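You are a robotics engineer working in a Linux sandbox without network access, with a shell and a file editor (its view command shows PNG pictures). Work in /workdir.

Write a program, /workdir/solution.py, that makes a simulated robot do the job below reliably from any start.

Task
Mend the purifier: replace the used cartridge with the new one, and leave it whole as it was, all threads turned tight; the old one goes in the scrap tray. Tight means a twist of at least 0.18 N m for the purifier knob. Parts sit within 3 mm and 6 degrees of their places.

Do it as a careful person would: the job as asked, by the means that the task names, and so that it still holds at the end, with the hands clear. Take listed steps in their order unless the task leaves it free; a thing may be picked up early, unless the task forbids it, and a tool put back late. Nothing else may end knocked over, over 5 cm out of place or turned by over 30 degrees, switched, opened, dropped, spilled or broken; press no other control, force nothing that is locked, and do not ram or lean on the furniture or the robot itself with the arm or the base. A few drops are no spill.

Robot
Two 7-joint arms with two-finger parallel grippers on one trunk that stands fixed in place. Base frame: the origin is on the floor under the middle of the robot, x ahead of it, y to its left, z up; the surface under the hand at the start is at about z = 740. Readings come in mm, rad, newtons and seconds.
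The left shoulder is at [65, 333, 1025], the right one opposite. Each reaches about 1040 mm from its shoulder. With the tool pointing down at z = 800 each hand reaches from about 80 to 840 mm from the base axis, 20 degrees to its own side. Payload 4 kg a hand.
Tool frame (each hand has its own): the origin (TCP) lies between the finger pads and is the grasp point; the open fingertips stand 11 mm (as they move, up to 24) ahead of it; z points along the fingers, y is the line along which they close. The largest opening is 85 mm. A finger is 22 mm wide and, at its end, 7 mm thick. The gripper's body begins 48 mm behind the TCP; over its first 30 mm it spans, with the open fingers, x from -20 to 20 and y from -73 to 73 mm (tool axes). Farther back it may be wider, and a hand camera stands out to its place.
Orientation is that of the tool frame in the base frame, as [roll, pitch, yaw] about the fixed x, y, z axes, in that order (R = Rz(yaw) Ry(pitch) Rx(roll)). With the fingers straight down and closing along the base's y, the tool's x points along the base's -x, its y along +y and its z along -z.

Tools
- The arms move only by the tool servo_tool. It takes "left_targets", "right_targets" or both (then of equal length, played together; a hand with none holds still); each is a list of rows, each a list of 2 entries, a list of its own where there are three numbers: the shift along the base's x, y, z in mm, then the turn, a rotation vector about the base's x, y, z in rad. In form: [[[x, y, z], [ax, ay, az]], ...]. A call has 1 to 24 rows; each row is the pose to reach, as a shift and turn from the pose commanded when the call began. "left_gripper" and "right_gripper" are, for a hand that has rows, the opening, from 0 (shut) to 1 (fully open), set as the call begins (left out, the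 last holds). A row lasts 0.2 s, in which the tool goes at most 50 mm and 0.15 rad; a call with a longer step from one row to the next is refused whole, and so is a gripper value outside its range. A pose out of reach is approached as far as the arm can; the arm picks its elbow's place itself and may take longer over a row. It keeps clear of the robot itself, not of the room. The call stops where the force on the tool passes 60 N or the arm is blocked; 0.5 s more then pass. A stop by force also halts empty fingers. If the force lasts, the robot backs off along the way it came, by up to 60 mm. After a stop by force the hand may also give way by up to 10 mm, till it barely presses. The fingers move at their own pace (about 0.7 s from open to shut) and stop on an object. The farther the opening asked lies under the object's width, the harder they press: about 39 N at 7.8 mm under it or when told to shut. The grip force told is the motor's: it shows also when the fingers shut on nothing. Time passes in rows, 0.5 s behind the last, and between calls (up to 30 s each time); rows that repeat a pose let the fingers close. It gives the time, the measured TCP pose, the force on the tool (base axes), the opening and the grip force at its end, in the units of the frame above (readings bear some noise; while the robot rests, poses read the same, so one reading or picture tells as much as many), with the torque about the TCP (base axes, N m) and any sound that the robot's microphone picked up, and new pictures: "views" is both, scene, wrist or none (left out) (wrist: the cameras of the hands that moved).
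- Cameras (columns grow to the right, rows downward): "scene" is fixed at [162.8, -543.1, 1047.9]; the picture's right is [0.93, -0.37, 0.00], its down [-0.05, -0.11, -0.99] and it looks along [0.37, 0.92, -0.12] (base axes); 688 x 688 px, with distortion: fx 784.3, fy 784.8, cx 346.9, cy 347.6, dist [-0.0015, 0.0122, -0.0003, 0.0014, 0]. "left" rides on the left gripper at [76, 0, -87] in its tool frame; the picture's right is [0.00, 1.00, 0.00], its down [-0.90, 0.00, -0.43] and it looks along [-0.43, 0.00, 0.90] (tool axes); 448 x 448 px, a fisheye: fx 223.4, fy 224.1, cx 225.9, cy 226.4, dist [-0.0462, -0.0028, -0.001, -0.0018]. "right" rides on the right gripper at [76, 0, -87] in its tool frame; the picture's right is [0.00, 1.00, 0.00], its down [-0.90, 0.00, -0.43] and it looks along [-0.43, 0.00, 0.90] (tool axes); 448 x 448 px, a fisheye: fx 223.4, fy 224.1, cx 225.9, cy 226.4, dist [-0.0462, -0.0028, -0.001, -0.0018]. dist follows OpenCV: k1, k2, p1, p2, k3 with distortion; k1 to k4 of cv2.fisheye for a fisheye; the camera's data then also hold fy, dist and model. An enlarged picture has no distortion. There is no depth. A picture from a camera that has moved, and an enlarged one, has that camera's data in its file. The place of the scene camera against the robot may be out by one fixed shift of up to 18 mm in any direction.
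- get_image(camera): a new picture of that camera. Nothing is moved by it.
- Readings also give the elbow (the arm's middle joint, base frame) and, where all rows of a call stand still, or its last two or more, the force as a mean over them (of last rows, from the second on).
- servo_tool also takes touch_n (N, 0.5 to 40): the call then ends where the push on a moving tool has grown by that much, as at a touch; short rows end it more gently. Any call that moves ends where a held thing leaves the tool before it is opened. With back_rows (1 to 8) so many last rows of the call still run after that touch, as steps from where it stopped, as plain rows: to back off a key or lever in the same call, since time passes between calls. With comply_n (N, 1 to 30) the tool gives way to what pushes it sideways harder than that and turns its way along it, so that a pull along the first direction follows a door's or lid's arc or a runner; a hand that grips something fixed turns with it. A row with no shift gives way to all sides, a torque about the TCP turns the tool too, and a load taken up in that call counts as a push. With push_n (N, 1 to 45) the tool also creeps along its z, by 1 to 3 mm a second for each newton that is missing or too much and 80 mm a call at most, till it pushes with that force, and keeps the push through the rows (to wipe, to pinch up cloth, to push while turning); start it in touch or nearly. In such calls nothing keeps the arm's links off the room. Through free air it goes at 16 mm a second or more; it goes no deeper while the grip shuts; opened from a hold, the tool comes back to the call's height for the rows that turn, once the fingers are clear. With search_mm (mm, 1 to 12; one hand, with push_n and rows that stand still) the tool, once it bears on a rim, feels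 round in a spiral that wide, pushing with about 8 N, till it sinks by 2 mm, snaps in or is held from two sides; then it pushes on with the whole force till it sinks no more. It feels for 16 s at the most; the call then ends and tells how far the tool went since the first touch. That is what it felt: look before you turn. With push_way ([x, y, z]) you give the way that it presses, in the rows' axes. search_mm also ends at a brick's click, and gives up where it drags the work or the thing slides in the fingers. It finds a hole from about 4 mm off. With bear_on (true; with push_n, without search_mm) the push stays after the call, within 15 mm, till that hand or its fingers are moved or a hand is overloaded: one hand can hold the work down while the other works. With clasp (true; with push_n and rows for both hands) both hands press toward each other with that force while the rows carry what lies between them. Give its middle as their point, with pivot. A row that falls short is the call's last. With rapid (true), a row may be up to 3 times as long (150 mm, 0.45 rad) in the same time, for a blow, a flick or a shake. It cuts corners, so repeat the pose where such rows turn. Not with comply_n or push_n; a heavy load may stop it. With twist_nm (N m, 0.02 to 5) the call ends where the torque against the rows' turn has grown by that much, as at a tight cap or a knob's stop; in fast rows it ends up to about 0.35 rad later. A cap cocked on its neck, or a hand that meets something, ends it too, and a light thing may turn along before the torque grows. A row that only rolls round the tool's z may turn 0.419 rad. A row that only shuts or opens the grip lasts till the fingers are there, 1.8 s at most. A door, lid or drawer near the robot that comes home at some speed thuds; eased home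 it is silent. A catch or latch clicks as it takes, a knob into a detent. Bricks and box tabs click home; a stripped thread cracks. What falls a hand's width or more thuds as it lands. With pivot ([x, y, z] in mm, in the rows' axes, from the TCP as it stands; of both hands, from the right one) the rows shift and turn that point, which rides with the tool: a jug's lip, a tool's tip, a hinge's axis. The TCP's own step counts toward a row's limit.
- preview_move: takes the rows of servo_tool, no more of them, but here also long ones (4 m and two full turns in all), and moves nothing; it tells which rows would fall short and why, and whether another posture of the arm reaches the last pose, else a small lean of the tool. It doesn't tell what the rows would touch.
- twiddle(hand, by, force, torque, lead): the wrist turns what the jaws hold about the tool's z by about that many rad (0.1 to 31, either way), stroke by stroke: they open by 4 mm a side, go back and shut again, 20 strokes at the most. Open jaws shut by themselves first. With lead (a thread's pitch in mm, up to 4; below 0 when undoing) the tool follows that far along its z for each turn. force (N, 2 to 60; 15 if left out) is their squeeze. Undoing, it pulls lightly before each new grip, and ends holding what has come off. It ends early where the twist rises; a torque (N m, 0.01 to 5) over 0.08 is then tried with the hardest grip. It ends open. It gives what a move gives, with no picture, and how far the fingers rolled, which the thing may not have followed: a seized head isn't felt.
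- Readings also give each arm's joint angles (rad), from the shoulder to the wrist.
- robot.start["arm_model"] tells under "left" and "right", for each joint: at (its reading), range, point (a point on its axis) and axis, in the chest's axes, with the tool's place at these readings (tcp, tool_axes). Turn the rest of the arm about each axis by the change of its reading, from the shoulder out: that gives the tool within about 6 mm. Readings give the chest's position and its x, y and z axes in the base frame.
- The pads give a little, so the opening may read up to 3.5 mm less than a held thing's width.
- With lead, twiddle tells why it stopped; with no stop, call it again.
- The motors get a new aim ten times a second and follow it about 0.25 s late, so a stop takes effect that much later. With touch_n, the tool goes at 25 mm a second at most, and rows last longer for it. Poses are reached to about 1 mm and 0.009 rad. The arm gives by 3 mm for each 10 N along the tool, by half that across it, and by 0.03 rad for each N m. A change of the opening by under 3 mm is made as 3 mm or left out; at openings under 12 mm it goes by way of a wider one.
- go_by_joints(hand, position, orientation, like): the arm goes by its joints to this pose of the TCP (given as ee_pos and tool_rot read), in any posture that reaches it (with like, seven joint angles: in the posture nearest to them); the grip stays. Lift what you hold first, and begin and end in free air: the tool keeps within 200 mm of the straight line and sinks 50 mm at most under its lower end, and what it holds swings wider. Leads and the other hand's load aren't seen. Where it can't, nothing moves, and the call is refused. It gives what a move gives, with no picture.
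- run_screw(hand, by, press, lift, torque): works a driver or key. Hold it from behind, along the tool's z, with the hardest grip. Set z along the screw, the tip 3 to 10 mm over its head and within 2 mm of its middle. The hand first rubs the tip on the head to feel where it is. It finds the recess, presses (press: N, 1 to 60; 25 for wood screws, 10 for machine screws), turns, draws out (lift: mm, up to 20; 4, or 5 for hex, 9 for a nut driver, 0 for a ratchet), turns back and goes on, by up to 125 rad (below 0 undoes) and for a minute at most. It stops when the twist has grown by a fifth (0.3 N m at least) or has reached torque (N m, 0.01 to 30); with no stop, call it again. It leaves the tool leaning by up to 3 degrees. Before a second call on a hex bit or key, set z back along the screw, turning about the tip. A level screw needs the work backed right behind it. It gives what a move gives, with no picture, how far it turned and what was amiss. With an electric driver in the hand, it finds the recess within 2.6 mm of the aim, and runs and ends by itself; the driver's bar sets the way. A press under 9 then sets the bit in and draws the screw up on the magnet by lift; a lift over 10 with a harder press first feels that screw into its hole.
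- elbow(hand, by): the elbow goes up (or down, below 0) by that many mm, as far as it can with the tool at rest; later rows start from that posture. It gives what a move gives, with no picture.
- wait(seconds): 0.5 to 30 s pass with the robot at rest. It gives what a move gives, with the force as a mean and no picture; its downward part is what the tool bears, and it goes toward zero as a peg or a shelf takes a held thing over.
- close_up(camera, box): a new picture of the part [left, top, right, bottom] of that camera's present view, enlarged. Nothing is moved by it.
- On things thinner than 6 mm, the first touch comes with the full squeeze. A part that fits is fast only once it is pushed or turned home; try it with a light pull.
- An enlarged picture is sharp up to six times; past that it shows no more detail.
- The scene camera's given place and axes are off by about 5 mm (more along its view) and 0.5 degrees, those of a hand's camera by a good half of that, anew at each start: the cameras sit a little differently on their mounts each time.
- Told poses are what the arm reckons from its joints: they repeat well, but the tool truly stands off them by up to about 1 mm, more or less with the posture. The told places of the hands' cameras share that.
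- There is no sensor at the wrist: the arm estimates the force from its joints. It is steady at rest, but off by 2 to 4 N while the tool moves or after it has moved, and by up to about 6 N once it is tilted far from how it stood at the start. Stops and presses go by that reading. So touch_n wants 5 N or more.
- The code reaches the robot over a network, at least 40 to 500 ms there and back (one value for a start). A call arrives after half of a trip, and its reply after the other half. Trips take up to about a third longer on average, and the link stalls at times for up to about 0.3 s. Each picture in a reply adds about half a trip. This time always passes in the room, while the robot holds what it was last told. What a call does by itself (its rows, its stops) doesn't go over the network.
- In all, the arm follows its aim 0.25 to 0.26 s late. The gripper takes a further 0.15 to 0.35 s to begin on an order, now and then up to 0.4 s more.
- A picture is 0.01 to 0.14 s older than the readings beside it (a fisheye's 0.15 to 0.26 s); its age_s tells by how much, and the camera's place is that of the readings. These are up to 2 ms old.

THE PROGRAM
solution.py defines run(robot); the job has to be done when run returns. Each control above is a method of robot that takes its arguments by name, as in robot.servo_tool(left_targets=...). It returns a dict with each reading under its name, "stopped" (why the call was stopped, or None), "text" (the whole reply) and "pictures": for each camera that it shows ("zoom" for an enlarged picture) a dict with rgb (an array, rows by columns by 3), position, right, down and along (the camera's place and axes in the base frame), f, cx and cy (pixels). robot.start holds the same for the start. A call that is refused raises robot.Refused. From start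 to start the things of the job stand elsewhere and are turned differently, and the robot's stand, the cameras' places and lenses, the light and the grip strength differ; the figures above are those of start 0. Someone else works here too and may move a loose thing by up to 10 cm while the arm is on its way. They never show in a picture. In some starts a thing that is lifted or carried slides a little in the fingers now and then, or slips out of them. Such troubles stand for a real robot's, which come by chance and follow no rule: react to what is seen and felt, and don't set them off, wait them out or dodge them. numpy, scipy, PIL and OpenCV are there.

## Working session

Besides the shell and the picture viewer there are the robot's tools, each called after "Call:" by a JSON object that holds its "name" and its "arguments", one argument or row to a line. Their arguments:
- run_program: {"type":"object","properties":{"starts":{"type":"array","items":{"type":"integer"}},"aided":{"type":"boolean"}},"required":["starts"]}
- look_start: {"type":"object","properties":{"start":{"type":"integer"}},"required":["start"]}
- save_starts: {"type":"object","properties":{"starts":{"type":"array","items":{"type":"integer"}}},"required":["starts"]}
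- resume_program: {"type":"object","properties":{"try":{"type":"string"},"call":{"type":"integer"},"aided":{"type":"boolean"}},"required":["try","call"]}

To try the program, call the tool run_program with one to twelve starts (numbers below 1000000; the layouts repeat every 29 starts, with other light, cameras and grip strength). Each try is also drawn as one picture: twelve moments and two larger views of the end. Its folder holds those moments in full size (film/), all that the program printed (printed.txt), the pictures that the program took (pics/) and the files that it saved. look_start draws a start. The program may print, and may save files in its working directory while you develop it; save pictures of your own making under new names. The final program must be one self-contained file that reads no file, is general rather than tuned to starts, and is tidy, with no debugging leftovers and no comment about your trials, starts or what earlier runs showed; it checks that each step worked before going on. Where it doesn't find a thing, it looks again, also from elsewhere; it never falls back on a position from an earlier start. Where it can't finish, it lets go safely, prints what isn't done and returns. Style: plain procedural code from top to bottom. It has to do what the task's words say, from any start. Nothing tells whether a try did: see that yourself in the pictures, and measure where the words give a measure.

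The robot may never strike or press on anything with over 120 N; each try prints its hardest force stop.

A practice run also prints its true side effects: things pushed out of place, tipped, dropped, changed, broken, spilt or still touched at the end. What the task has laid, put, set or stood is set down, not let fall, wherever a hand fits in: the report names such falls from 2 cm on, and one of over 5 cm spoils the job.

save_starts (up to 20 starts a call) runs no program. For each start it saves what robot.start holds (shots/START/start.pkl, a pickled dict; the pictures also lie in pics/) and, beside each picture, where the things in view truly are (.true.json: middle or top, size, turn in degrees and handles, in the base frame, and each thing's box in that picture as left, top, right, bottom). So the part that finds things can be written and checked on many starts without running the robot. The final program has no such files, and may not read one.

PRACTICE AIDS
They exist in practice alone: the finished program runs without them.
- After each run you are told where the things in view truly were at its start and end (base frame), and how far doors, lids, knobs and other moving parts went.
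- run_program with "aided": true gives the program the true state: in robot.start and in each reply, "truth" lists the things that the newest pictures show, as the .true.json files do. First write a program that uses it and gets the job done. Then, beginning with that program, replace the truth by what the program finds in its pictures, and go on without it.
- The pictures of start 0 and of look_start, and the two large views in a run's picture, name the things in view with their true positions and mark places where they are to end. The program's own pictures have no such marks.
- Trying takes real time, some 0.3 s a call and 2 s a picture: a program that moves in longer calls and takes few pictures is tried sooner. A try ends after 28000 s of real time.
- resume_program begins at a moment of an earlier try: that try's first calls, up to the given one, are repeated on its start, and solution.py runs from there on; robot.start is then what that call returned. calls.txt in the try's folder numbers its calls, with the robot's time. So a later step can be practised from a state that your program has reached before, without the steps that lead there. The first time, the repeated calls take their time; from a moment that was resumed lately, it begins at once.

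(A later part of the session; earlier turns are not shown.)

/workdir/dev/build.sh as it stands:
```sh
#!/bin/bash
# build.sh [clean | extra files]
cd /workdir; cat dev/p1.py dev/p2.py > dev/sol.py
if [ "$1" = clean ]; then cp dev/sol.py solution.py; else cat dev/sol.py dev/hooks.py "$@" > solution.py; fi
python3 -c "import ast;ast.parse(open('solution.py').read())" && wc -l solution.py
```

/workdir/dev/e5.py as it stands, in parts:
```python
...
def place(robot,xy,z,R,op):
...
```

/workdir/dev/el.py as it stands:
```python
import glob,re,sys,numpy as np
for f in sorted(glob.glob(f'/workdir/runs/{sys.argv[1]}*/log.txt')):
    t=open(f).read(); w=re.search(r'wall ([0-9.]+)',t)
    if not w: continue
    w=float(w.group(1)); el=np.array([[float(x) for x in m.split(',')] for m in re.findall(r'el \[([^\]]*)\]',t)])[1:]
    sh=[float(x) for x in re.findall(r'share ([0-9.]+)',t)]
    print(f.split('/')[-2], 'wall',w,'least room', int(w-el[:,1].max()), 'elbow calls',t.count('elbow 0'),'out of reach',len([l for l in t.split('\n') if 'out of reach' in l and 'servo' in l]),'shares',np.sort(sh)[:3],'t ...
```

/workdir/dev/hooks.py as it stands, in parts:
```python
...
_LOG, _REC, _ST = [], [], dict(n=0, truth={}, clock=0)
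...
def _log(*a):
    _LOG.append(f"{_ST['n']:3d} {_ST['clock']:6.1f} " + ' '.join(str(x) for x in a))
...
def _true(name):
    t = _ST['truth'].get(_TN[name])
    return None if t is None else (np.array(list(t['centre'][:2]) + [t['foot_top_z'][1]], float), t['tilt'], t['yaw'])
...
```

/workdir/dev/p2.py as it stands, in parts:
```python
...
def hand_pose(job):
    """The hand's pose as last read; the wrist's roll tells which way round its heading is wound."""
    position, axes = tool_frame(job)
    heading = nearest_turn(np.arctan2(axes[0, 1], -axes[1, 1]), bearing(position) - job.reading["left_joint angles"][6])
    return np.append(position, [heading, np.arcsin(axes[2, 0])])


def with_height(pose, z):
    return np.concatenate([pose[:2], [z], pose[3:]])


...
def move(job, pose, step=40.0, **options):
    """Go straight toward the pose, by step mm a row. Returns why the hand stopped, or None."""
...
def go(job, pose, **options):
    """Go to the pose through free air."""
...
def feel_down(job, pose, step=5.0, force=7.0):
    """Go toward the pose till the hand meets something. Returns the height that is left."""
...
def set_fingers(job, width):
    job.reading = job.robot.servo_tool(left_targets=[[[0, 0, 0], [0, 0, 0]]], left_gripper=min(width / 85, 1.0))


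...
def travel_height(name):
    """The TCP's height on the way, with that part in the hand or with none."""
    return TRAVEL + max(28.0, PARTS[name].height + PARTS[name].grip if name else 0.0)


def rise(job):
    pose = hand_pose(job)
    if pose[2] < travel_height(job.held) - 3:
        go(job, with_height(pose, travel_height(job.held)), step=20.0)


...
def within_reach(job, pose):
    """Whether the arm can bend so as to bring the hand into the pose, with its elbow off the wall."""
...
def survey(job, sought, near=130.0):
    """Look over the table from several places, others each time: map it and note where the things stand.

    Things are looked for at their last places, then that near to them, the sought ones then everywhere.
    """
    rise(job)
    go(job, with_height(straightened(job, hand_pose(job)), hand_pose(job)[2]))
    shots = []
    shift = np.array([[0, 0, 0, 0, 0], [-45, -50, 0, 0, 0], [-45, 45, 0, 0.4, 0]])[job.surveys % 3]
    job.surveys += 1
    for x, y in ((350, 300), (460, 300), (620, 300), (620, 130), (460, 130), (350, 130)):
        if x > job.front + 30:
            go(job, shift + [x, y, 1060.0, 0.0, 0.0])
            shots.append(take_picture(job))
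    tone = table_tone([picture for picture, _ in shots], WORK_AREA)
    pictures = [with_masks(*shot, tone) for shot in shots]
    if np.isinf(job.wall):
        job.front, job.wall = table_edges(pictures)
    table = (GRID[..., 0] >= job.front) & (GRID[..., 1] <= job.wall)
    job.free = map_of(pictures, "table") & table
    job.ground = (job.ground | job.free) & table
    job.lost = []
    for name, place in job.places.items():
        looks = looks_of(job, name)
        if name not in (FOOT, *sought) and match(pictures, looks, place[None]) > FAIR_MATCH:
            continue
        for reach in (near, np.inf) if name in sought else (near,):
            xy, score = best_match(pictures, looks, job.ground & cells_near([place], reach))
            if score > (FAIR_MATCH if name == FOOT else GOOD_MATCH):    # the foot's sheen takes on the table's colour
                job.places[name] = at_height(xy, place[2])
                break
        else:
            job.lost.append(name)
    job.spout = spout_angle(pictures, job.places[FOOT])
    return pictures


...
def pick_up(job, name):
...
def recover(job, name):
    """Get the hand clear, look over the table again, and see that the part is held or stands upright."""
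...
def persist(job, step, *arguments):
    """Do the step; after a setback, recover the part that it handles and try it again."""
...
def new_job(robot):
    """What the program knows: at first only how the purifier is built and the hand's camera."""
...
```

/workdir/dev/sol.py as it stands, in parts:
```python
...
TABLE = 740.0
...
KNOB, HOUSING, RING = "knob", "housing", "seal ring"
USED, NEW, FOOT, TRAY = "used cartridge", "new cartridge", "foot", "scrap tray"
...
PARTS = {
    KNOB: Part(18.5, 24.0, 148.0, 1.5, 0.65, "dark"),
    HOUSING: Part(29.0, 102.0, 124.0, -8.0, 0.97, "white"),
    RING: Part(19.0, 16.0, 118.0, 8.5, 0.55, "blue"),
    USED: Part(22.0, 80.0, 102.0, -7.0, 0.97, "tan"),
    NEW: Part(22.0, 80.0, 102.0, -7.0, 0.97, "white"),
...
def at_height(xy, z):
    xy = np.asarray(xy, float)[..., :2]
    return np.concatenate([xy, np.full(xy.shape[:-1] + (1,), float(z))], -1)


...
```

Call:
{"name": "run_program", "arguments": {
  "starts": [1030,1038,1039,1043,1032,1044,1045,1046,1047,1048,1052,1054],
  "aided": true
}}

```text
start 1030: the program ran to its end; ended at 25 s after 15 calls; force stops 0; side effects: none; picture: runs/061_start1030/film.png
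truly, at the start (base frame, mm): purifier foot middle [432.0, 84.0, 808.0], turned -127.0 degrees; new cartridge middle [613.0, 226.0, 780.0], turned -88.0 degrees; purifier housing middle [425.0, 100.0, 813.0], turned -127.0 degrees; purifier knob middle [424.0, 100.0, 876.0], turned -127.0 degrees; scrap tray top [454.0, 340.0, 744.0], turned -77.0 degrees; water basin middle [497.0, -115.0, 760.0], turned -90.0 degrees; scrap tray middle [454.0, 340.0, 755.0], turned -77.0 degrees; water pump middle [447.0, -245.0, 766.0], turned -90.0 degrees; battery cover middle [542.0, -245.0, 755.0], turned -90.0 degrees; battery middle [607.0, -210.0, 765.0], turned -90.0 degrees; noodle strainer middle [669.0, -115.0, 761.0], turned -90.0 degrees; leaflet middle [800.0, 243.0, 873.0], turned -94.0 degrees; battery middle [607.0, -280.0, 765.0], turned -90.0 degrees
truly, at the end (base frame, mm): purifier foot middle [432.0, 84.0, 808.0], turned -127.0 degrees; new cartridge middle [613.0, 226.0, 780.0], turned -88.0 degrees; purifier housing middle [425.0, 100.0, 813.0], turned -127.0 degrees; purifier knob middle [424.0, 100.0, 876.0], turned -127.0 degrees; scrap tray top [454.0, 340.0, 744.0], turned -77.0 degrees; water pump middle [447.0, -245.0, 766.0], turned -90.0 degrees; scrap tray middle [454.0, 340.0, 755.0], turned -77.0 degrees; battery cover middle [542.0, -245.0, 755.0], turned -90.0 degrees; water basin middle [497.0, -115.0, 760.0], turned -90.0 degrees; battery middle [607.0, -280.0, 765.0], turned -90.0 degrees; battery middle [607.0, -210.0, 765.0], turned -90.0 degrees
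[] 300.0 484.0
no arm contact

start 1038: the program ran to its end; ended at 57 s after 41 calls; force stops 0; side effects: none; picture: runs/061_start1038/film.png
truly, at the start (base frame, mm): purifier foot middle [380.0, 131.0, 808.0], turned -141.0 degrees; new cartridge middle [530.0, 332.0, 780.0], turned -96.0 degrees; purifier housing middle [377.0, 149.0, 813.0], turned -141.0 degrees; purifier knob middle [377.0, 149.0, 876.0], turned -141.0 degrees; scrap tray top [516.0, 445.0, 744.0], turned -79.0 degrees; scrap tray middle [516.0, 445.0, 755.0], turned -79.0 degrees; water basin middle [397.0, -65.0, 760.0], turned -90.0 degrees; noodle strainer middle [569.0, -65.0, 761.0], turned -90.0 degrees; battery middle [507.0, -160.0, 765.0], turned -90.0 degrees; water pump middle [347.0, -195.0, 766.0], turned -90.0 degrees; battery cover middle [442.0, -195.0, 755.0], turned -90.0 degrees; battery middle [507.0, -230.0, 765.0], turned -90.0 degrees; dipping cup middle [582.0, -168.0, 762.0], turned -90.0 degrees
truly, at the end (base frame, mm): purifier foot middle [380.0, 131.0, 808.0], turned -141.0 degrees; new cartridge middle [530.0, 332.0, 780.0], turned -96.0 degrees; purifier housing middle [377.0, 149.0, 813.0], turned -141.0 degrees; purifier knob middle [377.0, 149.0, 876.0], turned -141.0 degrees; scrap tray top [516.0, 445.0, 744.0], turned -79.0 degrees; battery cover middle [442.0, -195.0, 755.0], turned -90.0 degrees; water pump middle [347.0, -195.0, 766.0], turned -90.0 degrees; battery middle [507.0, -230.0, 765.0], turned -90.0 degrees; water basin middle [397.0, -65.0, 760.0], turned -90.0 degrees; battery middle [507.0, -160.0, 765.0], turned -90.0 degrees; pump spout middle [578.0, -237.0, 753.0], turned 80.0 degrees; dipping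 cup middle [582.0, -168.0, 762.0], turned -90.0 degrees
[] 201.0 541.0
[]
no arm contact

start 1039: the program ran to its end; ended at 68 s after 45 calls; force stops 0; side effects: none; picture: runs/061_start1039/film.png
truly, at the start (base frame, mm): purifier foot middle [388.0, 61.0, 808.0], turned -114.0 degrees; new cartridge middle [496.0, 250.0, 780.0], turned -101.0 degrees; purifier housing middle [377.0, 74.0, 813.0], turned -114.0 degrees; purifier knob middle [377.0, 74.0, 876.0], turned -114.0 degrees; scrap tray top [472.0, 392.0, 744.0], turned -177.0 degrees; water basin middle [397.0, -115.0, 760.0], turned -90.0 degrees; battery middle [507.0, -210.0, 765.0], turned -90.0 degrees; water pump middle [347.0, -245.0, 766.0], turned -90.0 degrees; noodle strainer middle [569.0, -115.0, 761.0], turned -90.0 degrees; battery cover middle [442.0, -245.0, 755.0], turned -90.0 degrees; battery middle [507.0, -280.0, 765.0], turned -90.0 degrees; dipping cup middle [582.0, -218.0, 762.0], turned -90.0 degrees; scrap tray middle [472.0, 392.0, 755.0], turned -177.0 degrees; pump spout middle [578.0, -286.0, 753.0], turned 80.0 degrees
truly, at the end (base frame, mm): purifier foot middle [388.0, 61.0, 808.0], turned -114.0 degrees; new cartridge middle [496.0, 250.0, 780.0], turned -101.0 degrees; purifier housing middle [377.0, 74.0, 813.0], turned -114.0 degrees; purifier knob middle [377.0, 74.0, 876.0], turned -114.0 degrees; scrap tray top [472.0, 392.0, 744.0], turned -177.0 degrees; battery cover middle [442.0, -245.0, 755.0], turned -90.0 degrees; water pump middle [347.0, -245.0, 766.0], turned -90.0 degrees; battery middle [507.0, -280.0, 765.0], turned -90.0 degrees; battery middle [507.0, -210.0, 765.0], turned -90.0 degrees; water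 basin middle [397.0, -115.0, 760.0], turned -90.0 degrees; scrap tray middle [472.0, 392.0, 755.0], turned -177.0 degrees; pump spout middle [578.0, -286.0, 753.0], turned 80.0 degrees; dipping cup middle [582.0, -218.0, 762.0], turned -90.0 degrees
[] 201.0 487.0
[]
no arm contact

start 1043: the program ran to its end; ended at 58 s after 41 calls; force stops 0; side effects: none; picture: runs/061_start1043/film.png
truly, at the start (base frame, mm): purifier foot middle [583.0, 151.0, 808.0], turned -82.0 degrees; new cartridge middle [554.0, 375.0, 780.0], turned -87.0 degrees; purifier housing middle [567.0, 157.0, 813.0], turned -82.0 degrees; purifier knob middle [567.0, 157.0, 876.0], turned -82.0 degrees; scrap tray top [453.0, 415.0, 744.0], turned 19.0 degrees; tall post middle [547.0, -588.0, 811.0], turned -90.0 degrees; tall post middle [592.0, -588.0, 811.0], turned -90.0 degrees; medium post middle [502.0, -588.0, 791.0], turned -90.0 degrees; medium post middle [457.0, -588.0, 791.0], turned -90.0 degrees; post rack middle [502.0, -588.0, 751.0], turned -90.0 degrees; scrap tray middle [453.0, 415.0, 755.0], turned 19.0 degrees; leaflet middle [816.0, -390.0, 873.0], turned -90.0 degrees
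truly, at the end (base frame, mm): purifier foot middle [583.0, 151.0, 808.0], turned -82.0 degrees; new cartridge middle [554.0, 375.0, 780.0], turned -87.0 degrees; purifier housing middle [567.0, 157.0, 813.0], turned -82.0 degrees; purifier knob middle [567.0, 157.0, 876.0], turned -82.0 degrees; scrap tray top [453.0, 415.0, 744.0], turned 19.0 degrees; water basin middle [447.0, -15.0, 760.0], turned -90.0 degrees; water pump middle [397.0, -145.0, 766.0], turned -90.0 degrees; battery cover middle [492.0, -145.0, 755.0], turned -90.0 degrees; battery middle [557.0, -180.0, 765.0], turned -90.0 degrees; scrap tray middle [453.0, 415.0, 755.0], turned 19.0 degrees; battery middle [557.0, -110.0, 765.0], turned -90.0 degrees; medium post middle [457.0, -588.0, 791.0], turned -90.0 degrees
[] 249.0 604.0
[]
no arm contact

start 1032: the program ran to its end; ended at 28 s after 15 calls; force stops 0; side effects: none; picture: runs/061_start1032/film.png
truly, at the start (base frame, mm): purifier foot middle [508.0, 91.0, 808.0], turned -136.0 degrees; new cartridge middle [750.0, 226.0, 780.0], turned -110.0 degrees; purifier housing middle [503.0, 108.0, 813.0], turned -136.0 degrees; purifier knob middle [503.0, 108.0, 876.0], turned -136.0 degrees; scrap tray top [702.0, 383.0, 744.0], turned 86.0 degrees; water basin middle [547.0, -115.0, 760.0], turned -90.0 degrees; water pump middle [497.0, -245.0, 766.0], turned -90.0 degrees; battery cover middle [592.0, -245.0, 755.0], turned -90.0 degrees; battery middle [657.0, -210.0, 765.0], turned -90.0 degrees; noodle strainer middle [719.0, -115.0, 761.0], turned -90.0 degrees; battery middle [657.0, -280.0, 765.0], turned -90.0 degrees; dipping cup middle [732.0, -218.0, 762.0], turned -90.0 degrees
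truly, at the end (base frame, mm): purifier foot middle [508.0, 91.0, 808.0], turned -136.0 degrees; new cartridge middle [750.0, 226.0, 780.0], turned -110.0 degrees; purifier housing middle [503.0, 108.0, 813.0], turned -136.0 degrees; purifier knob middle [503.0, 108.0, 876.0], turned -136.0 degrees; scrap tray top [702.0, 383.0, 744.0], turned 86.0 degrees; water pump middle [497.0, -245.0, 766.0], turned -90.0 degrees; battery cover middle [592.0, -245.0, 755.0], turned -90.0 degrees; water basin middle [547.0, -115.0, 760.0], turned -90.0 degrees
[] 351.0 490.0
no arm contact

start 1044: the program ran to its end; ended at 49 s after 41 calls; force stops 0; side effects: none; picture: runs/061_start1044/film.png
truly, at the start (base frame, mm): purifier foot middle [564.0, 137.0, 808.0], turned -122.0 degrees; new cartridge middle [634.0, 221.0, 780.0], turned -121.0 degrees; purifier housing middle [555.0, 152.0, 813.0], turned -122.0 degrees; purifier knob middle [555.0, 152.0, 876.0], turned -122.0 degrees; scrap tray top [451.0, 372.0, 744.0], turned -92.0 degrees; scrap tray middle [451.0, 372.0, 755.0], turned -92.0 degrees; water basin middle [497.0, -65.0, 760.0], turned -90.0 degrees; water pump middle [447.0, -195.0, 766.0], turned -90.0 degrees; battery cover middle [542.0, -195.0, 755.0], turned -90.0 degrees; battery middle [607.0, -160.0, 765.0], turned -90.0 degrees; noodle strainer middle [669.0, -65.0, 761.0], turned -90.0 degrees; battery middle [607.0, -230.0, 765.0], turned -90.0 degrees
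truly, at the end (base frame, mm): purifier foot middle [564.0, 137.0, 808.0], turned -122.0 degrees; new cartridge middle [634.0, 221.0, 780.0], turned -121.0 degrees; purifier housing middle [555.0, 152.0, 813.0], turned -122.0 degrees; purifier knob middle [555.0, 152.0, 876.0], turned -122.0 degrees; scrap tray top [451.0, 372.0, 744.0], turned -92.0 degrees; water pump middle [447.0, -195.0, 766.0], turned -90.0 degrees; scrap tray middle [451.0, 372.0, 755.0], turned -92.0 degrees; battery cover middle [542.0, -195.0, 755.0], turned -90.0 degrees; battery middle [607.0, -230.0, 765.0], turned -90.0 degrees; water basin middle [497.0, -65.0, 760.0], turned -90.0 degrees; battery middle [607.0, -160.0, 765.0], turned -90.0 degrees
[] 297.0 544.0
[]
no arm contact

start 1045: the program ran to its end; ended at 57 s after 45 calls; force stops 0; side effects: none; picture: runs/061_start1045/film.png
truly, at the start (base frame, mm): purifier foot middle [433.0, 45.0, 808.0], turned -78.0 degrees; new cartridge middle [564.0, 280.0, 780.0], turned -88.0 degrees; purifier housing middle [416.0, 50.0, 813.0], turned -78.0 degrees; purifier knob middle [416.0, 50.0, 876.0], turned -78.0 degrees; scrap tray top [517.0, 376.0, 744.0], turned 30.0 degrees; water basin middle [397.0, -115.0, 760.0], turned -90.0 degrees; battery middle [507.0, -210.0, 765.0], turned -90.0 degrees; noodle strainer middle [569.0, -115.0, 761.0], turned -90.0 degrees; scrap tray middle [517.0, 376.0, 755.0], turned 30.0 degrees; battery cover middle [442.0, -245.0, 755.0], turned -90.0 degrees; dipping cup middle [582.0, -218.0, 762.0], turned -90.0 degrees; battery middle [507.0, -280.0, 765.0], turned -90.0 degrees; water pump middle [347.0, -245.0, 766.0], turned -90.0 degrees; pump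 spout middle [578.0, -287.0, 753.0], turned 80.0 degrees; leaflet middle [715.0, 193.0, 873.0], turned -89.0 degrees
truly, at the end (base frame, mm): purifier foot middle [433.0, 45.0, 808.0], turned -78.0 degrees; new cartridge middle [564.0, 280.0, 780.0], turned -88.0 degrees; purifier housing middle [416.0, 50.0, 813.0], turned -78.0 degrees; purifier knob middle [416.0, 50.0, 876.0], turned -78.0 degrees; scrap tray top [517.0, 376.0, 744.0], turned 30.0 degrees; battery cover middle [442.0, -245.0, 755.0], turned -90.0 degrees; water pump middle [347.0, -245.0, 766.0], turned -90.0 degrees; battery middle [507.0, -280.0, 765.0], turned -90.0 degrees; battery middle [507.0, -210.0, 765.0], turned -90.0 degrees; water basin middle [397.0, -115.0, 760.0], turned -90.0 degrees; pump spout middle [578.0, -287.0, 753.0], turned 80.0 degrees; dipping cup middle [582.0, -218.0, 762.0], turned -90.0 degrees; scrap tray middle [517.0, 376.0, 755.0], turned 30.0 degrees
[] 201.0 484.0
[]
no arm contact

start 1046: the program ran to its end; ended at 52 s after 45 calls; force stops 0; side effects: none; picture: runs/061_start1046/film.png
truly, at the start (base frame, mm): purifier foot middle [449.0, 67.0, 808.0], turned -139.0 degrees; new cartridge middle [599.0, 251.0, 780.0], turned -100.0 degrees; purifier housing middle [446.0, 84.0, 813.0], turned -139.0 degrees; purifier knob middle [445.0, 84.0, 876.0], turned -139.0 degrees; scrap tray top [440.0, 375.0, 744.0], turned -18.0 degrees; water basin middle [397.0, -115.0, 760.0], turned -90.0 degrees; battery middle [507.0, -210.0, 765.0], turned -90.0 degrees; noodle strainer middle [569.0, -115.0, 761.0], turned -90.0 degrees; battery cover middle [442.0, -245.0, 755.0], turned -90.0 degrees; scrap tray middle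 [440.0, 375.0, 755.0], turned -18.0 degrees; dipping cup middle [582.0, -218.0, 762.0], turned -90.0 degrees; battery middle [507.0, -280.0, 765.0], turned -90.0 degrees; water pump middle [347.0, -245.0, 766.0], turned -90.0 degrees; pump spout middle [578.0, -287.0, 753.0], turned 80.0 degrees
truly, at the end (base frame, mm): purifier foot middle [449.0, 67.0, 808.0], turned -139.0 degrees; new cartridge middle [599.0, 251.0, 780.0], turned -100.0 degrees; purifier housing middle [446.0, 84.0, 813.0], turned -139.0 degrees; purifier knob middle [445.0, 84.0, 876.0], turned -139.0 degrees; scrap tray top [440.0, 375.0, 744.0], turned -18.0 degrees; battery cover middle [442.0, -245.0, 755.0], turned -90.0 degrees; water pump middle [347.0, -245.0, 766.0], turned -90.0 degrees; battery middle [507.0, -280.0, 765.0], turned -90.0 degrees; battery middle [507.0, -210.0, 765.0], turned -90.0 degrees; scrap tray middle [440.0, 375.0, 755.0], turned -18.0 degrees; water basin middle [397.0, -115.0, 760.0], turned -90.0 degrees; pump spout middle [578.0, -287.0, 753.0], turned 80.0 degrees; dipping cup middle [582.0, -218.0, 762.0], turned -90.0 degrees
[] 204.0 490.0
[]
no arm contact

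start 1047: the program ran to its end; ended at 22 s after 15 calls; force stops 0; side effects: none; picture: runs/061_start1047/film.png
truly, at the start (base frame, mm): purifier foot middle [492.0, 92.0, 808.0], turned -122.0 degrees; new cartridge middle [555.0, 211.0, 780.0], turned -108.0 degrees; purifier housing middle [483.0, 107.0, 813.0], turned -122.0 degrees; purifier knob middle [483.0, 107.0, 876.0], turned -122.0 degrees; scrap tray top [464.0, 377.0, 744.0], turned -71.0 degrees; scrap tray middle [464.0, 377.0, 755.0], turned -71.0 degrees; water basin middle [497.0, -115.0, 760.0], turned -90.0 degrees; water pump middle [447.0, -245.0, 766.0], turned -90.0 degrees; battery cover middle [542.0, -245.0, 755.0], turned -90.0 degrees; battery middle [607.0, -210.0, 765.0], turned -90.0 degrees; noodle strainer middle [669.0, -115.0, 761.0], turned -90.0 degrees; battery middle [607.0, -280.0, 765.0], turned -90.0 degrees; dipping cup middle [682.0, -218.0, 762.0], turned -90.0 degrees
truly, at the end (base frame, mm): purifier foot middle [492.0, 92.0, 808.0], turned -122.0 degrees; new cartridge middle [555.0, 211.0, 780.0], turned -108.0 degrees; purifier housing middle [483.0, 107.0, 813.0], turned -122.0 degrees; purifier knob middle [483.0, 107.0, 876.0], turned -122.0 degrees; scrap tray top [464.0, 377.0, 744.0], turned -71.0 degrees; water pump middle [447.0, -245.0, 766.0], turned -90.0 degrees; battery cover middle [542.0, -245.0, 755.0], turned -90.0 degrees; scrap tray middle [464.0, 377.0, 755.0], turned -71.0 degrees; water basin middle [497.0, -115.0, 760.0], turned -90.0 degrees; battery middle [607.0, -280.0, 765.0], turned -90.0 degrees; battery middle [607.0, -210.0, 765.0], turned -90.0 degrees
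[] 303.0 484.0
no arm contact

start 1048: the program ran to its end; ended at 22 s after 15 calls; force stops 0; side effects: none; picture: runs/061_start1048/film.png
truly, at the start (base frame, mm): purifier foot middle [695.0, 92.0, 808.0], turned -95.0 degrees; new cartridge middle [696.0, 339.0, 780.0], turned -86.0 degrees; purifier housing middle [680.0, 101.0, 813.0], turned -95.0 degrees; purifier knob middle [680.0, 101.0, 876.0], turned -95.0 degrees; scrap tray top [545.0, 388.0, 744.0], turned -12.0 degrees; water pump middle [497.0, -195.0, 766.0], turned -90.0 degrees; water basin middle [547.0, -65.0, 760.0], turned -90.0 degrees; battery cover middle [592.0, -195.0, 755.0], turned -90.0 degrees; battery middle [657.0, -160.0, 765.0], turned -90.0 degrees; battery middle [657.0, -230.0, 765.0], turned -90.0 degrees; scrap tray middle [545.0, 388.0, 755.0], turned -12.0 degrees; noodle strainer middle [719.0, -65.0, 761.0], turned -90.0 degrees; dipping cup middle [732.0, -168.0, 762.0], turned -90.0 degrees
truly, at the end (base frame, mm): purifier foot middle [695.0, 92.0, 808.0], turned -95.0 degrees; new cartridge middle [696.0, 339.0, 780.0], turned -86.0 degrees; purifier housing middle [680.0, 101.0, 813.0], turned -95.0 degrees; purifier knob middle [680.0, 101.0, 876.0], turned -95.0 degrees; scrap tray top [545.0, 388.0, 744.0], turned -12.0 degrees; water pump middle [497.0, -195.0, 766.0], turned -90.0 degrees; water basin middle [547.0, -65.0, 760.0], turned -90.0 degrees; battery cover middle [592.0, -195.0, 755.0], turned -90.0 degrees; scrap tray middle [545.0, 388.0, 755.0], turned -12.0 degrees
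[] 348.0 544.0
no arm contact

start 1052: the program ran to its end; ended at 21 s after 15 calls; force stops 0; side effects: none; picture: runs/061_start1052/film.png
truly, at the start (base frame, mm): purifier foot middle [626.0, 101.0, 808.0], turned -123.0 degrees; new cartridge middle [699.0, 240.0, 780.0], turned -119.0 degrees; purifier housing middle [618.0, 116.0, 813.0], turned -123.0 degrees; purifier knob middle [618.0, 116.0, 876.0], turned -123.0 degrees; scrap tray top [573.0, 346.0, 744.0], turned 143.0 degrees; scrap tray middle [573.0, 346.0, 755.0], turned 143.0 degrees; water basin middle [597.0, -115.0, 760.0], turned -90.0 degrees; water pump middle [547.0, -245.0, 766.0], turned -90.0 degrees; battery cover middle [642.0, -245.0, 755.0], turned -90.0 degrees; battery middle [707.0, -210.0, 765.0], turned -90.0 degrees
truly, at the end (base frame, mm): purifier foot middle [626.0, 101.0, 808.0], turned -123.0 degrees; new cartridge middle [699.0, 240.0, 780.0], turned -119.0 degrees; purifier housing middle [618.0, 116.0, 813.0], turned -123.0 degrees; purifier knob middle [618.0, 116.0, 876.0], turned -123.0 degrees; scrap tray top [573.0, 346.0, 744.0], turned 143.0 degrees; water pump middle [547.0, -245.0, 766.0], turned -90.0 degrees; scrap tray middle [573.0, 346.0, 755.0], turned 143.0 degrees; battery cover middle [642.0, -245.0, 755.0], turned -90.0 degrees
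[] 396.0 487.0
no arm contact

start 1054: the program ran to its end; ended at 22 s after 15 calls; force stops 0; side effects: none; picture: runs/061_start1054/film.png
truly, at the start (base frame, mm): purifier foot middle [602.0, 101.0, 808.0], turned -123.0 degrees; new cartridge middle [730.0, 190.0, 780.0], turned -108.0 degrees; purifier housing middle [593.0, 116.0, 813.0], turned -123.0 degrees; purifier knob middle [593.0, 116.0, 876.0], turned -123.0 degrees; scrap tray top [591.0, 372.0, 744.0], turned -82.0 degrees; scrap tray middle [591.0, 372.0, 755.0], turned -82.0 degrees; water basin middle [547.0, -115.0, 760.0], turned -90.0 degrees; water pump middle [497.0, -245.0, 766.0], turned -90.0 degrees
truly, at the end (base frame, mm): purifier foot middle [602.0, 101.0, 808.0], turned -123.0 degrees; new cartridge middle [730.0, 190.0, 780.0], turned -108.0 degrees; purifier housing middle [593.0, 116.0, 813.0], turned -123.0 degrees; purifier knob middle [593.0, 116.0, 876.0], turned -123.0 degrees; scrap tray top [591.0, 372.0, 744.0], turned -82.0 degrees; water pump middle [497.0, -245.0, 766.0], turned -90.0 degrees; battery cover middle [592.0, -245.0, 755.0], turned -90.0 degrees; water basin middle [547.0, -115.0, 760.0], turned -90.0 degrees
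[] 348.0 493.0
no arm contact
```

```bash
cd /workdir; for d in runs/061_*; do echo "$d $(grep -E ' match ' $d/log.txt | sed 's/.*-> //' | tr '\n' ' ' | cut -c1-200) $(grep -o 'spout [0-9]*' $d/log.txt | tr '\n' ' ')"; done; python3 dev/el.py 061; grep -E "servo|elbow" runs/061_start1039/log.txt | sed 's/ F .* j / j /' | cut -c1-200
```

```text
runs/061_start1030 [428.89 102.4 ] 1.03 [613.17 223.8 ] 1.04 [456.4  334.91] 1.05  spout 324 
runs/061_start1032 [497.59 121.33] 1.00 [747.19 228.47] 1.03 [699.69 380.54] 1.05  spout 310 
runs/061_start1038 [384.84 152.78] 1.01 [533.82 332.19] 1.03 [521.33 445.26] 1.05 [382.09 150.14] 1.02 [376.73 150.46] 0.94  spout 308 spout 310 spout 312 
runs/061_start1039 [384.18  81.06] 1.02 [497.21 248.6 ] 1.03 [476.45 386.78] 1.05 [382.09  78.85] 1.03 [380.56  87.34] 1.02  spout 336 spout 338 spout 332 
runs/061_start1043 [559.59 158.44] 0.99 [555.86 373.55] 1.03 [456.93 411.98] 1.05 [567.72 156.53] 1.01 [557.24 166.83] 0.97  spout 4 spout 10 spout 0 
runs/061_start1044 [556.29 152.8 ] 1.01 [634.68 220.27] 1.04 [452.72 370.97] 1.05 [558.1 153.5] 1.02 [550.89 157.22] 1.00  spout 330 spout 330 spout 324 
runs/061_start1045 [421.56  58.97] 1.02 [564.25 278.55] 1.00 [518.75 371.96] 1.05 [418.77  55.37] 1.02 [419.19  65.03] 1.01  spout 16 spout 14 spout 14 
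runs/061_start1046 [448.99  91.44] 1.02 [598.43 252.07] 1.01 [444.22 371.55] 1.05 [445.82  90.76] 1.02 [444.05 101.57] 1.01  spout 310 spout 310 spout 304 
runs/061_start1047 [483.17 114.14] 1.02 [554.9  211.21] 1.02 [465.88 370.91] 1.05  spout 328 
runs/061_start1048 [673.08 101.73] 1.00 [698.2  336.38] 1.03 [548.13 383.03] 1.05  spout 350 
runs/061_start1052 [614.77 119.76] 1.02 [694.87 238.61] 1.04 [570.3  341.76] 1.05  spout 326 
runs/061_start1054 [589.12 120.38] 1.01 [730.05 189.58] 1.04 [594.18 368.49] 1.05  spout 326 
061_start1030 wall 484.0 least room 142 elbow calls 0 out of reach 0 shares [] tight []
061_start1032 wall 490.0 least room 151 elbow calls 0 out of reach 0 shares [] tight []
061_start1038 wall 541.0 least room 151 elbow calls 0 out of reach 0 shares [] tight []
061_start1039 wall 487.0 least room 98 elbow calls 3 out of reach 0 shares [] tight []
061_start1043 wall 604.0 least room 216 elbow calls 0 out of reach 0 shares [] tight []
061_start1044 wall 544.0 least room 156 elbow calls 0 out of reach 0 shares [] tight []
061_start1045 wall 484.0 least room 95 elbow calls 3 out of reach 0 shares [] tight []
061_start1046 wall 490.0 least room 101 elbow calls 3 out of reach 0 shares [] tight []
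061_start1047 wall 484.0 least room 144 elbow calls 0 out of reach 0 shares [] tight []
061_start1048 wall 544.0 least room 203 elbow calls 0 out of reach 0 shares [] tight []
061_start1052 wall 487.0 least room 146 elbow calls 0 out of reach 0 shares [] tight []
061_start1054 wall 493.0 least room 154 elbow calls 0 out of reach 0 shares [] tight []
  1    2.5     servo 0  [372.6, 269.4, 1136.2] [3.141, 0.0, -3.142] j [0.061, 0.014, -0.129, 1.557, 0.002, 1.571, 2.951] el [64.7, 335.0, 1446.1] 
  3   13.6     servo 2  [459.5, 280.1, 1080.3] [3.14, -0.002, -0.005] j [0.269, 0.216, 0.192, 1.504, -0.042, 1.424, -0.072] el [149.9, 311.0, 1436.0] 
  4   15.3     servo 4  [350.0, 300.2, 1059.6] [-3.136, 0.003, 0.004] j [0.279, -0.033, 0.171, 1.85, 0.01, 1.328, -0.115] el [48.8, 339.1, 1444.9] 
  6   17.6     servo 4  [460.3, 299.6, 1059.4] [3.14, 0.002, 0.002] j [0.23, 0.225, 0.202, 1.56, -0.047, 1.363, -0.024] el [154.1, 314.1, 1434.9] 
  8   20.2     servo 5  [619.6, 299.9, 1060.3] [3.14, 0.002, 0.002] j [0.141, 0.627, 0.202, 0.937, -0.12, 1.59, 0.019] el [306.0, 301.0, 1364.9] 
 10   23.1     servo 6  [620.4, 129.8, 1060.3] [3.14, 0.0, -0.004] j [0.403, 0.735, 0.178, 0.735, -0.12, 1.679, -0.281] el [322.1, 224.1, 1336.0] 
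 12   25.8     servo 6  [459.7, 130.6, 1059.9] [-3.138, -0.005, -0.001] j [0.597, 0.328, 0.19, 1.417, -0.056, 1.4, -0.405] el [176.1, 258.1, 1423.0] 
 14   28.1     servo 4  [350.6, 130.1, 1059.9] [3.14, 0.003, 0.0] j [0.71, 0.112, 0.129, 1.696, -0.019, 1.339, -0.578] el [99.0, 303.1, 1443.0] 
 16   31.2     servo 2  [350.3, 129.9, 1060.1] [-3.138, -0.002, 0.0] j [0.716, 0.11, 0.126, 1.696, -0.01, 1.337, -0.588] el [99.0, 303.1, 1443.0] 
 17   33.1     servo 5  [305.3, 250.1, 1060.2] [3.135, 0.002, 0.0] j [0.569, -0.124, 0.23, 1.927, 0.023, 1.335, -0.346] el [20.1, 362.0, 1442.0] 
 19   35.0     elbow 0 {'by': 80} [305.4, 250.0, 1060.3] [3.136, 0.002, 0.001] j [0.569, -0.124, 0.23, 1.925, 0.023, 1.337, -0.346] el [20.0, 361.9, 1443.0] ['left hand out of reach, approached as far
 20   36.6     servo 4  [415.6, 249.8, 1059.7] [-3.14, -0.002, 0.0] j [0.485, 0.136, 0.309, 1.672, -0.04, 1.339, -0.169] el [114.9, 308.0, 1441.0] 
 22   39.2     servo 5  [574.2, 250.3, 1059.5] [-3.14, -0.002, -0.002] j [0.351, 0.52, 0.365, 1.14, -0.176, 1.51, -0.019] el [260.0, 262.9, 1389.0] 
 24   41.9     servo 6  [574.4, 79.6, 1060.1] [3.14, 0.003, 0.001] j [0.581, 0.667, 0.314, 0.876, -0.195, 1.625, -0.342] el [281.9, 190.9, 1354.0] 
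 26   44.4     servo 5  [414.6, 80.2, 1060.7] [-3.141, 0.0, 0.0] j [0.846, 0.304, 0.328, 1.459, -0.098, 1.396, -0.515] el [149.0, 238.1, 1425.9] 
 28   46.7     servo 4  [305.6, 80.4, 1060.4] [-3.141, 0.0, 0.0] j [1.007, 0.101, 0.244, 1.707, -0.026, 1.335, -0.759] el [87.9, 296.1, 1443.2] 
 30   49.0     servo 2  [306.1, 80.5, 1060.2] [-3.141, 0.002, 0.002] j [1.005, 0.103, 0.244, 1.705, -0.026, 1.337, -0.757] el [88.9, 294.9, 1442.9] 
 31   51.1     servo 6  [305.0, 268.9, 1059.4] [3.138, -0.004, 0.288] j [0.813, -0.164, 0.482, 1.95, 0.077, 1.335, -0.644] el [19.1, 382.0, 1439.9] 
 32   52.4     elbow 0 {'by': 80} [305.0, 269.0, 1059.4] [3.14, -0.004, 0.288] j [0.813, -0.164, 0.48, 1.948, 0.079, 1.335, -0.644] el [19.1, 382.0, 1439.9] ['left hand out of reach, approached as far
 33   53.9     servo 3  [304.7, 345.1, 1060.2] [3.14, 0.002, 0.396] j [0.698, -0.206, 0.618, 1.962, 0.119, 1.351, -0.513] el [0.9, 388.2, 1437.1] 
 35   55.7     elbow 0 {'by': 80} [304.7, 345.0, 1060.2] [-3.142, 0.002, 0.394] j [0.698, -0.206, 0.616, 1.962, 0.12, 1.351, -0.513] el [0.9, 388.2, 1437.1] ['left hand out of reach, approached as far
 36   57.4     servo 4  [415.7, 345.5, 1059.6] [3.142, 0.002, 0.403] j [0.606, 0.133, 0.756, 1.705, -0.094, 1.344, -0.236] el [112.9, 302.1, 1440.9] 
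 38   60.0     servo 5  [575.0, 344.4, 1060.5] [3.14, 0.002, 0.401] j [0.363, 0.557, 0.74, 1.164, -0.367, 1.55, -0.096] el [274.1, 256.0, 1380.0] 
 40   62.8     servo 6  [574.7, 174.4, 1060.0] [-3.138, 0.0, 0.401] j [0.644, 0.614, 0.723, 1.063, -0.387, 1.592, -0.428] el [261.0, 188.0, 1365.8] 
 42   65.3     servo 5  [415.3, 175.7, 1059.6] [3.138, -0.004, 0.401] j [1.028, 0.22, 0.782, 1.623, -0.157, 1.36, -0.628] el [115.9, 252.0, 1435.1] 
 44   67.6     servo 4  [304.6, 175.2, 1060.1] [3.138, -0.004, 0.401] j [1.232, -0.072, 0.63, 1.871, 0.045, 1.323, -1.016] el [57.0, 357.1, 1445.0] 
```

```bash
cd /workdir; python3 - <<'EOF'
s=open('dev/p2.py').read()
s=s.replace('''    shift = np.array([[0, 0, 0, 0, 0], [-45, -50, 0, 0, 0], [-45, 45, 0, 0.4, 0]])[job.surveys % 3]
''','''    back, aside, heading = [(0, 0, 0.0), (45, -50, 0.0), (45, 45, 0.4)][job.surveys % 3]
''')
s=s.replace("            go(job, shift + [x, y, 1060.0, 0.0, 0.0])\n","            go(job, np.array([max(x - back, 350), y + aside, 1060.0, heading, 0.0]))\n")
s=s.replace('''                job.places[name] = at_height(xy, place[2])
                break
''','''                if name in sought or np.linalg.norm(xy - place[:2]) > 20:
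                    job.places[name] = at_height(xy, place[2])
                break
''')
open('dev/p2.py','w').write(s)
EOF
sed -n '/^def survey/,/^def locate/p' dev/p2.py
cat > dev/x62.py <<'EOF'

def _lay(job, name, x, y, h, push=False):
    pick_up(job, name)
    p = np.array([x, y, TABLE + 22, h, -0.9 if name != KNOB else -1.0])
    go(job, np.array([430, 300, travel_height(name), h, 0.0]))
    go(job, np.array([430, 300, travel_height(name), h, p[4]]))
    go(job, with_height(p, travel_height(name)))
    feel_down(job, p)
    job.held = None; set_fingers(job, 85); rise(job)
    go(job, np.array([400, 300, travel_height(name), h, p[4]]))
    if push:
        set_fingers(job, 0)
        go(job, np.array([x + 20, y - 60, travel_height(None), -1.57, -0.55]))
        go(job, np.array([x + 20, y - 60, TABLE + 38, -1.57, -0.55]))
        move(job, np.array([x + 20, job.wall - 75, TABLE + 38, -1.57, -0.55]), step=3.0)
        rise(job)
    job.fell_from = np.array([x + 100, y - 30, 900.])
    job.robot.get_image(camera='left')
def _run(robot):
    job = new_job(robot)
    persist(job, get_ready); persist(job, find_things)
    rng = np.random.default_rng(int(robot.start['left_ee_pos'][0] * 10))
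    for k in range(2):
        for _ in range(200):
            x, y, h = job.front + rng.uniform(55, 90), rng.uniform(120, job.wall - 90), rng.uniform(-1.3, 1.0)
            if min(np.linalg.norm(p[:2] - [x, y]) - PARTS[n].radius for n, p in job.places.items() if n != NEW) > 90 and within_reach(job, np.array([x, y, 800, h, -0.9])): break
        _lay(job, NEW, x, y, h)
        n0 = _ST['n']; _log('LAID', x, y, h)
        for i in range(4):
            try: recover(job, NEW); print('laid %.0f %.0f %.1f' % (x, y, h), 'recovered', _ST['n'] - n0, _true(NEW)); break
            except Setback as e: print('laid %.0f %.0f %.1f' % (x, y, h), 'Setback', e); job.setbacks.append(hand_pose(job))
        else: return
EOF
dev/build.sh dev/x62.py
```

```text
def survey(job, sought, near=130.0):
    """Look over the table from several places, others each time: map it and note where the things stand.

    Things are looked for at their last places, then that near to them, the sought ones then everywhere.
    """
    rise(job)
    go(job, with_height(straightened(job, hand_pose(job)), hand_pose(job)[2]))
    shots = []
    back, aside, heading = [(0, 0, 0.0), (45, -50, 0.0), (45, 45, 0.4)][job.surveys % 3]
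    job.surveys += 1
    for x, y in ((350, 300), (460, 300), (620, 300), (620, 130), (460, 130), (350, 130)):
        if x > job.front + 30:
            go(job, np.array([max(x - back, 350), y + aside, 1060.0, heading, 0.0]))
            shots.append(take_picture(job))
    tone = table_tone([picture for picture, _ in shots], WORK_AREA)
    pictures = [with_masks(*shot, tone) for shot in shots]
    if np.isinf(job.wall):
        job.front, job.wall = table_edges(pictures)
    table = (GRID[..., 0] >= job.front) & (GRID[..., 1] <= job.wall)
    job.free = map_of(pictures, "table") & table
    job.ground = (job.ground | job.free) & table
    job.lost = []
    for name, place in job.places.items():
        looks = looks_of(job, name)
        if name not in (FOOT, *sought) and match(pictures, looks, place[None]) > FAIR_MATCH:
            continue
        for reach in (near, np.inf) if name in sought else (near,):
            xy, score = best_match(pictures, looks, job.ground & cells_near([place], reach))
            if score > (FAIR_MATCH if name == FOOT else GOOD_MATCH):    # the foot's sheen takes on the table's colour
                if name in sought or np.linalg.norm(xy - place[:2]) > 20:
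                    job.places[name] = at_height(xy, place[2])
                break
        else:
            job.lost.append(name)
    job.spout = spout_angle(pictures, job.places[FOOT])
    return pictures


def locate(job, name, stance):
1353 solution.py
```

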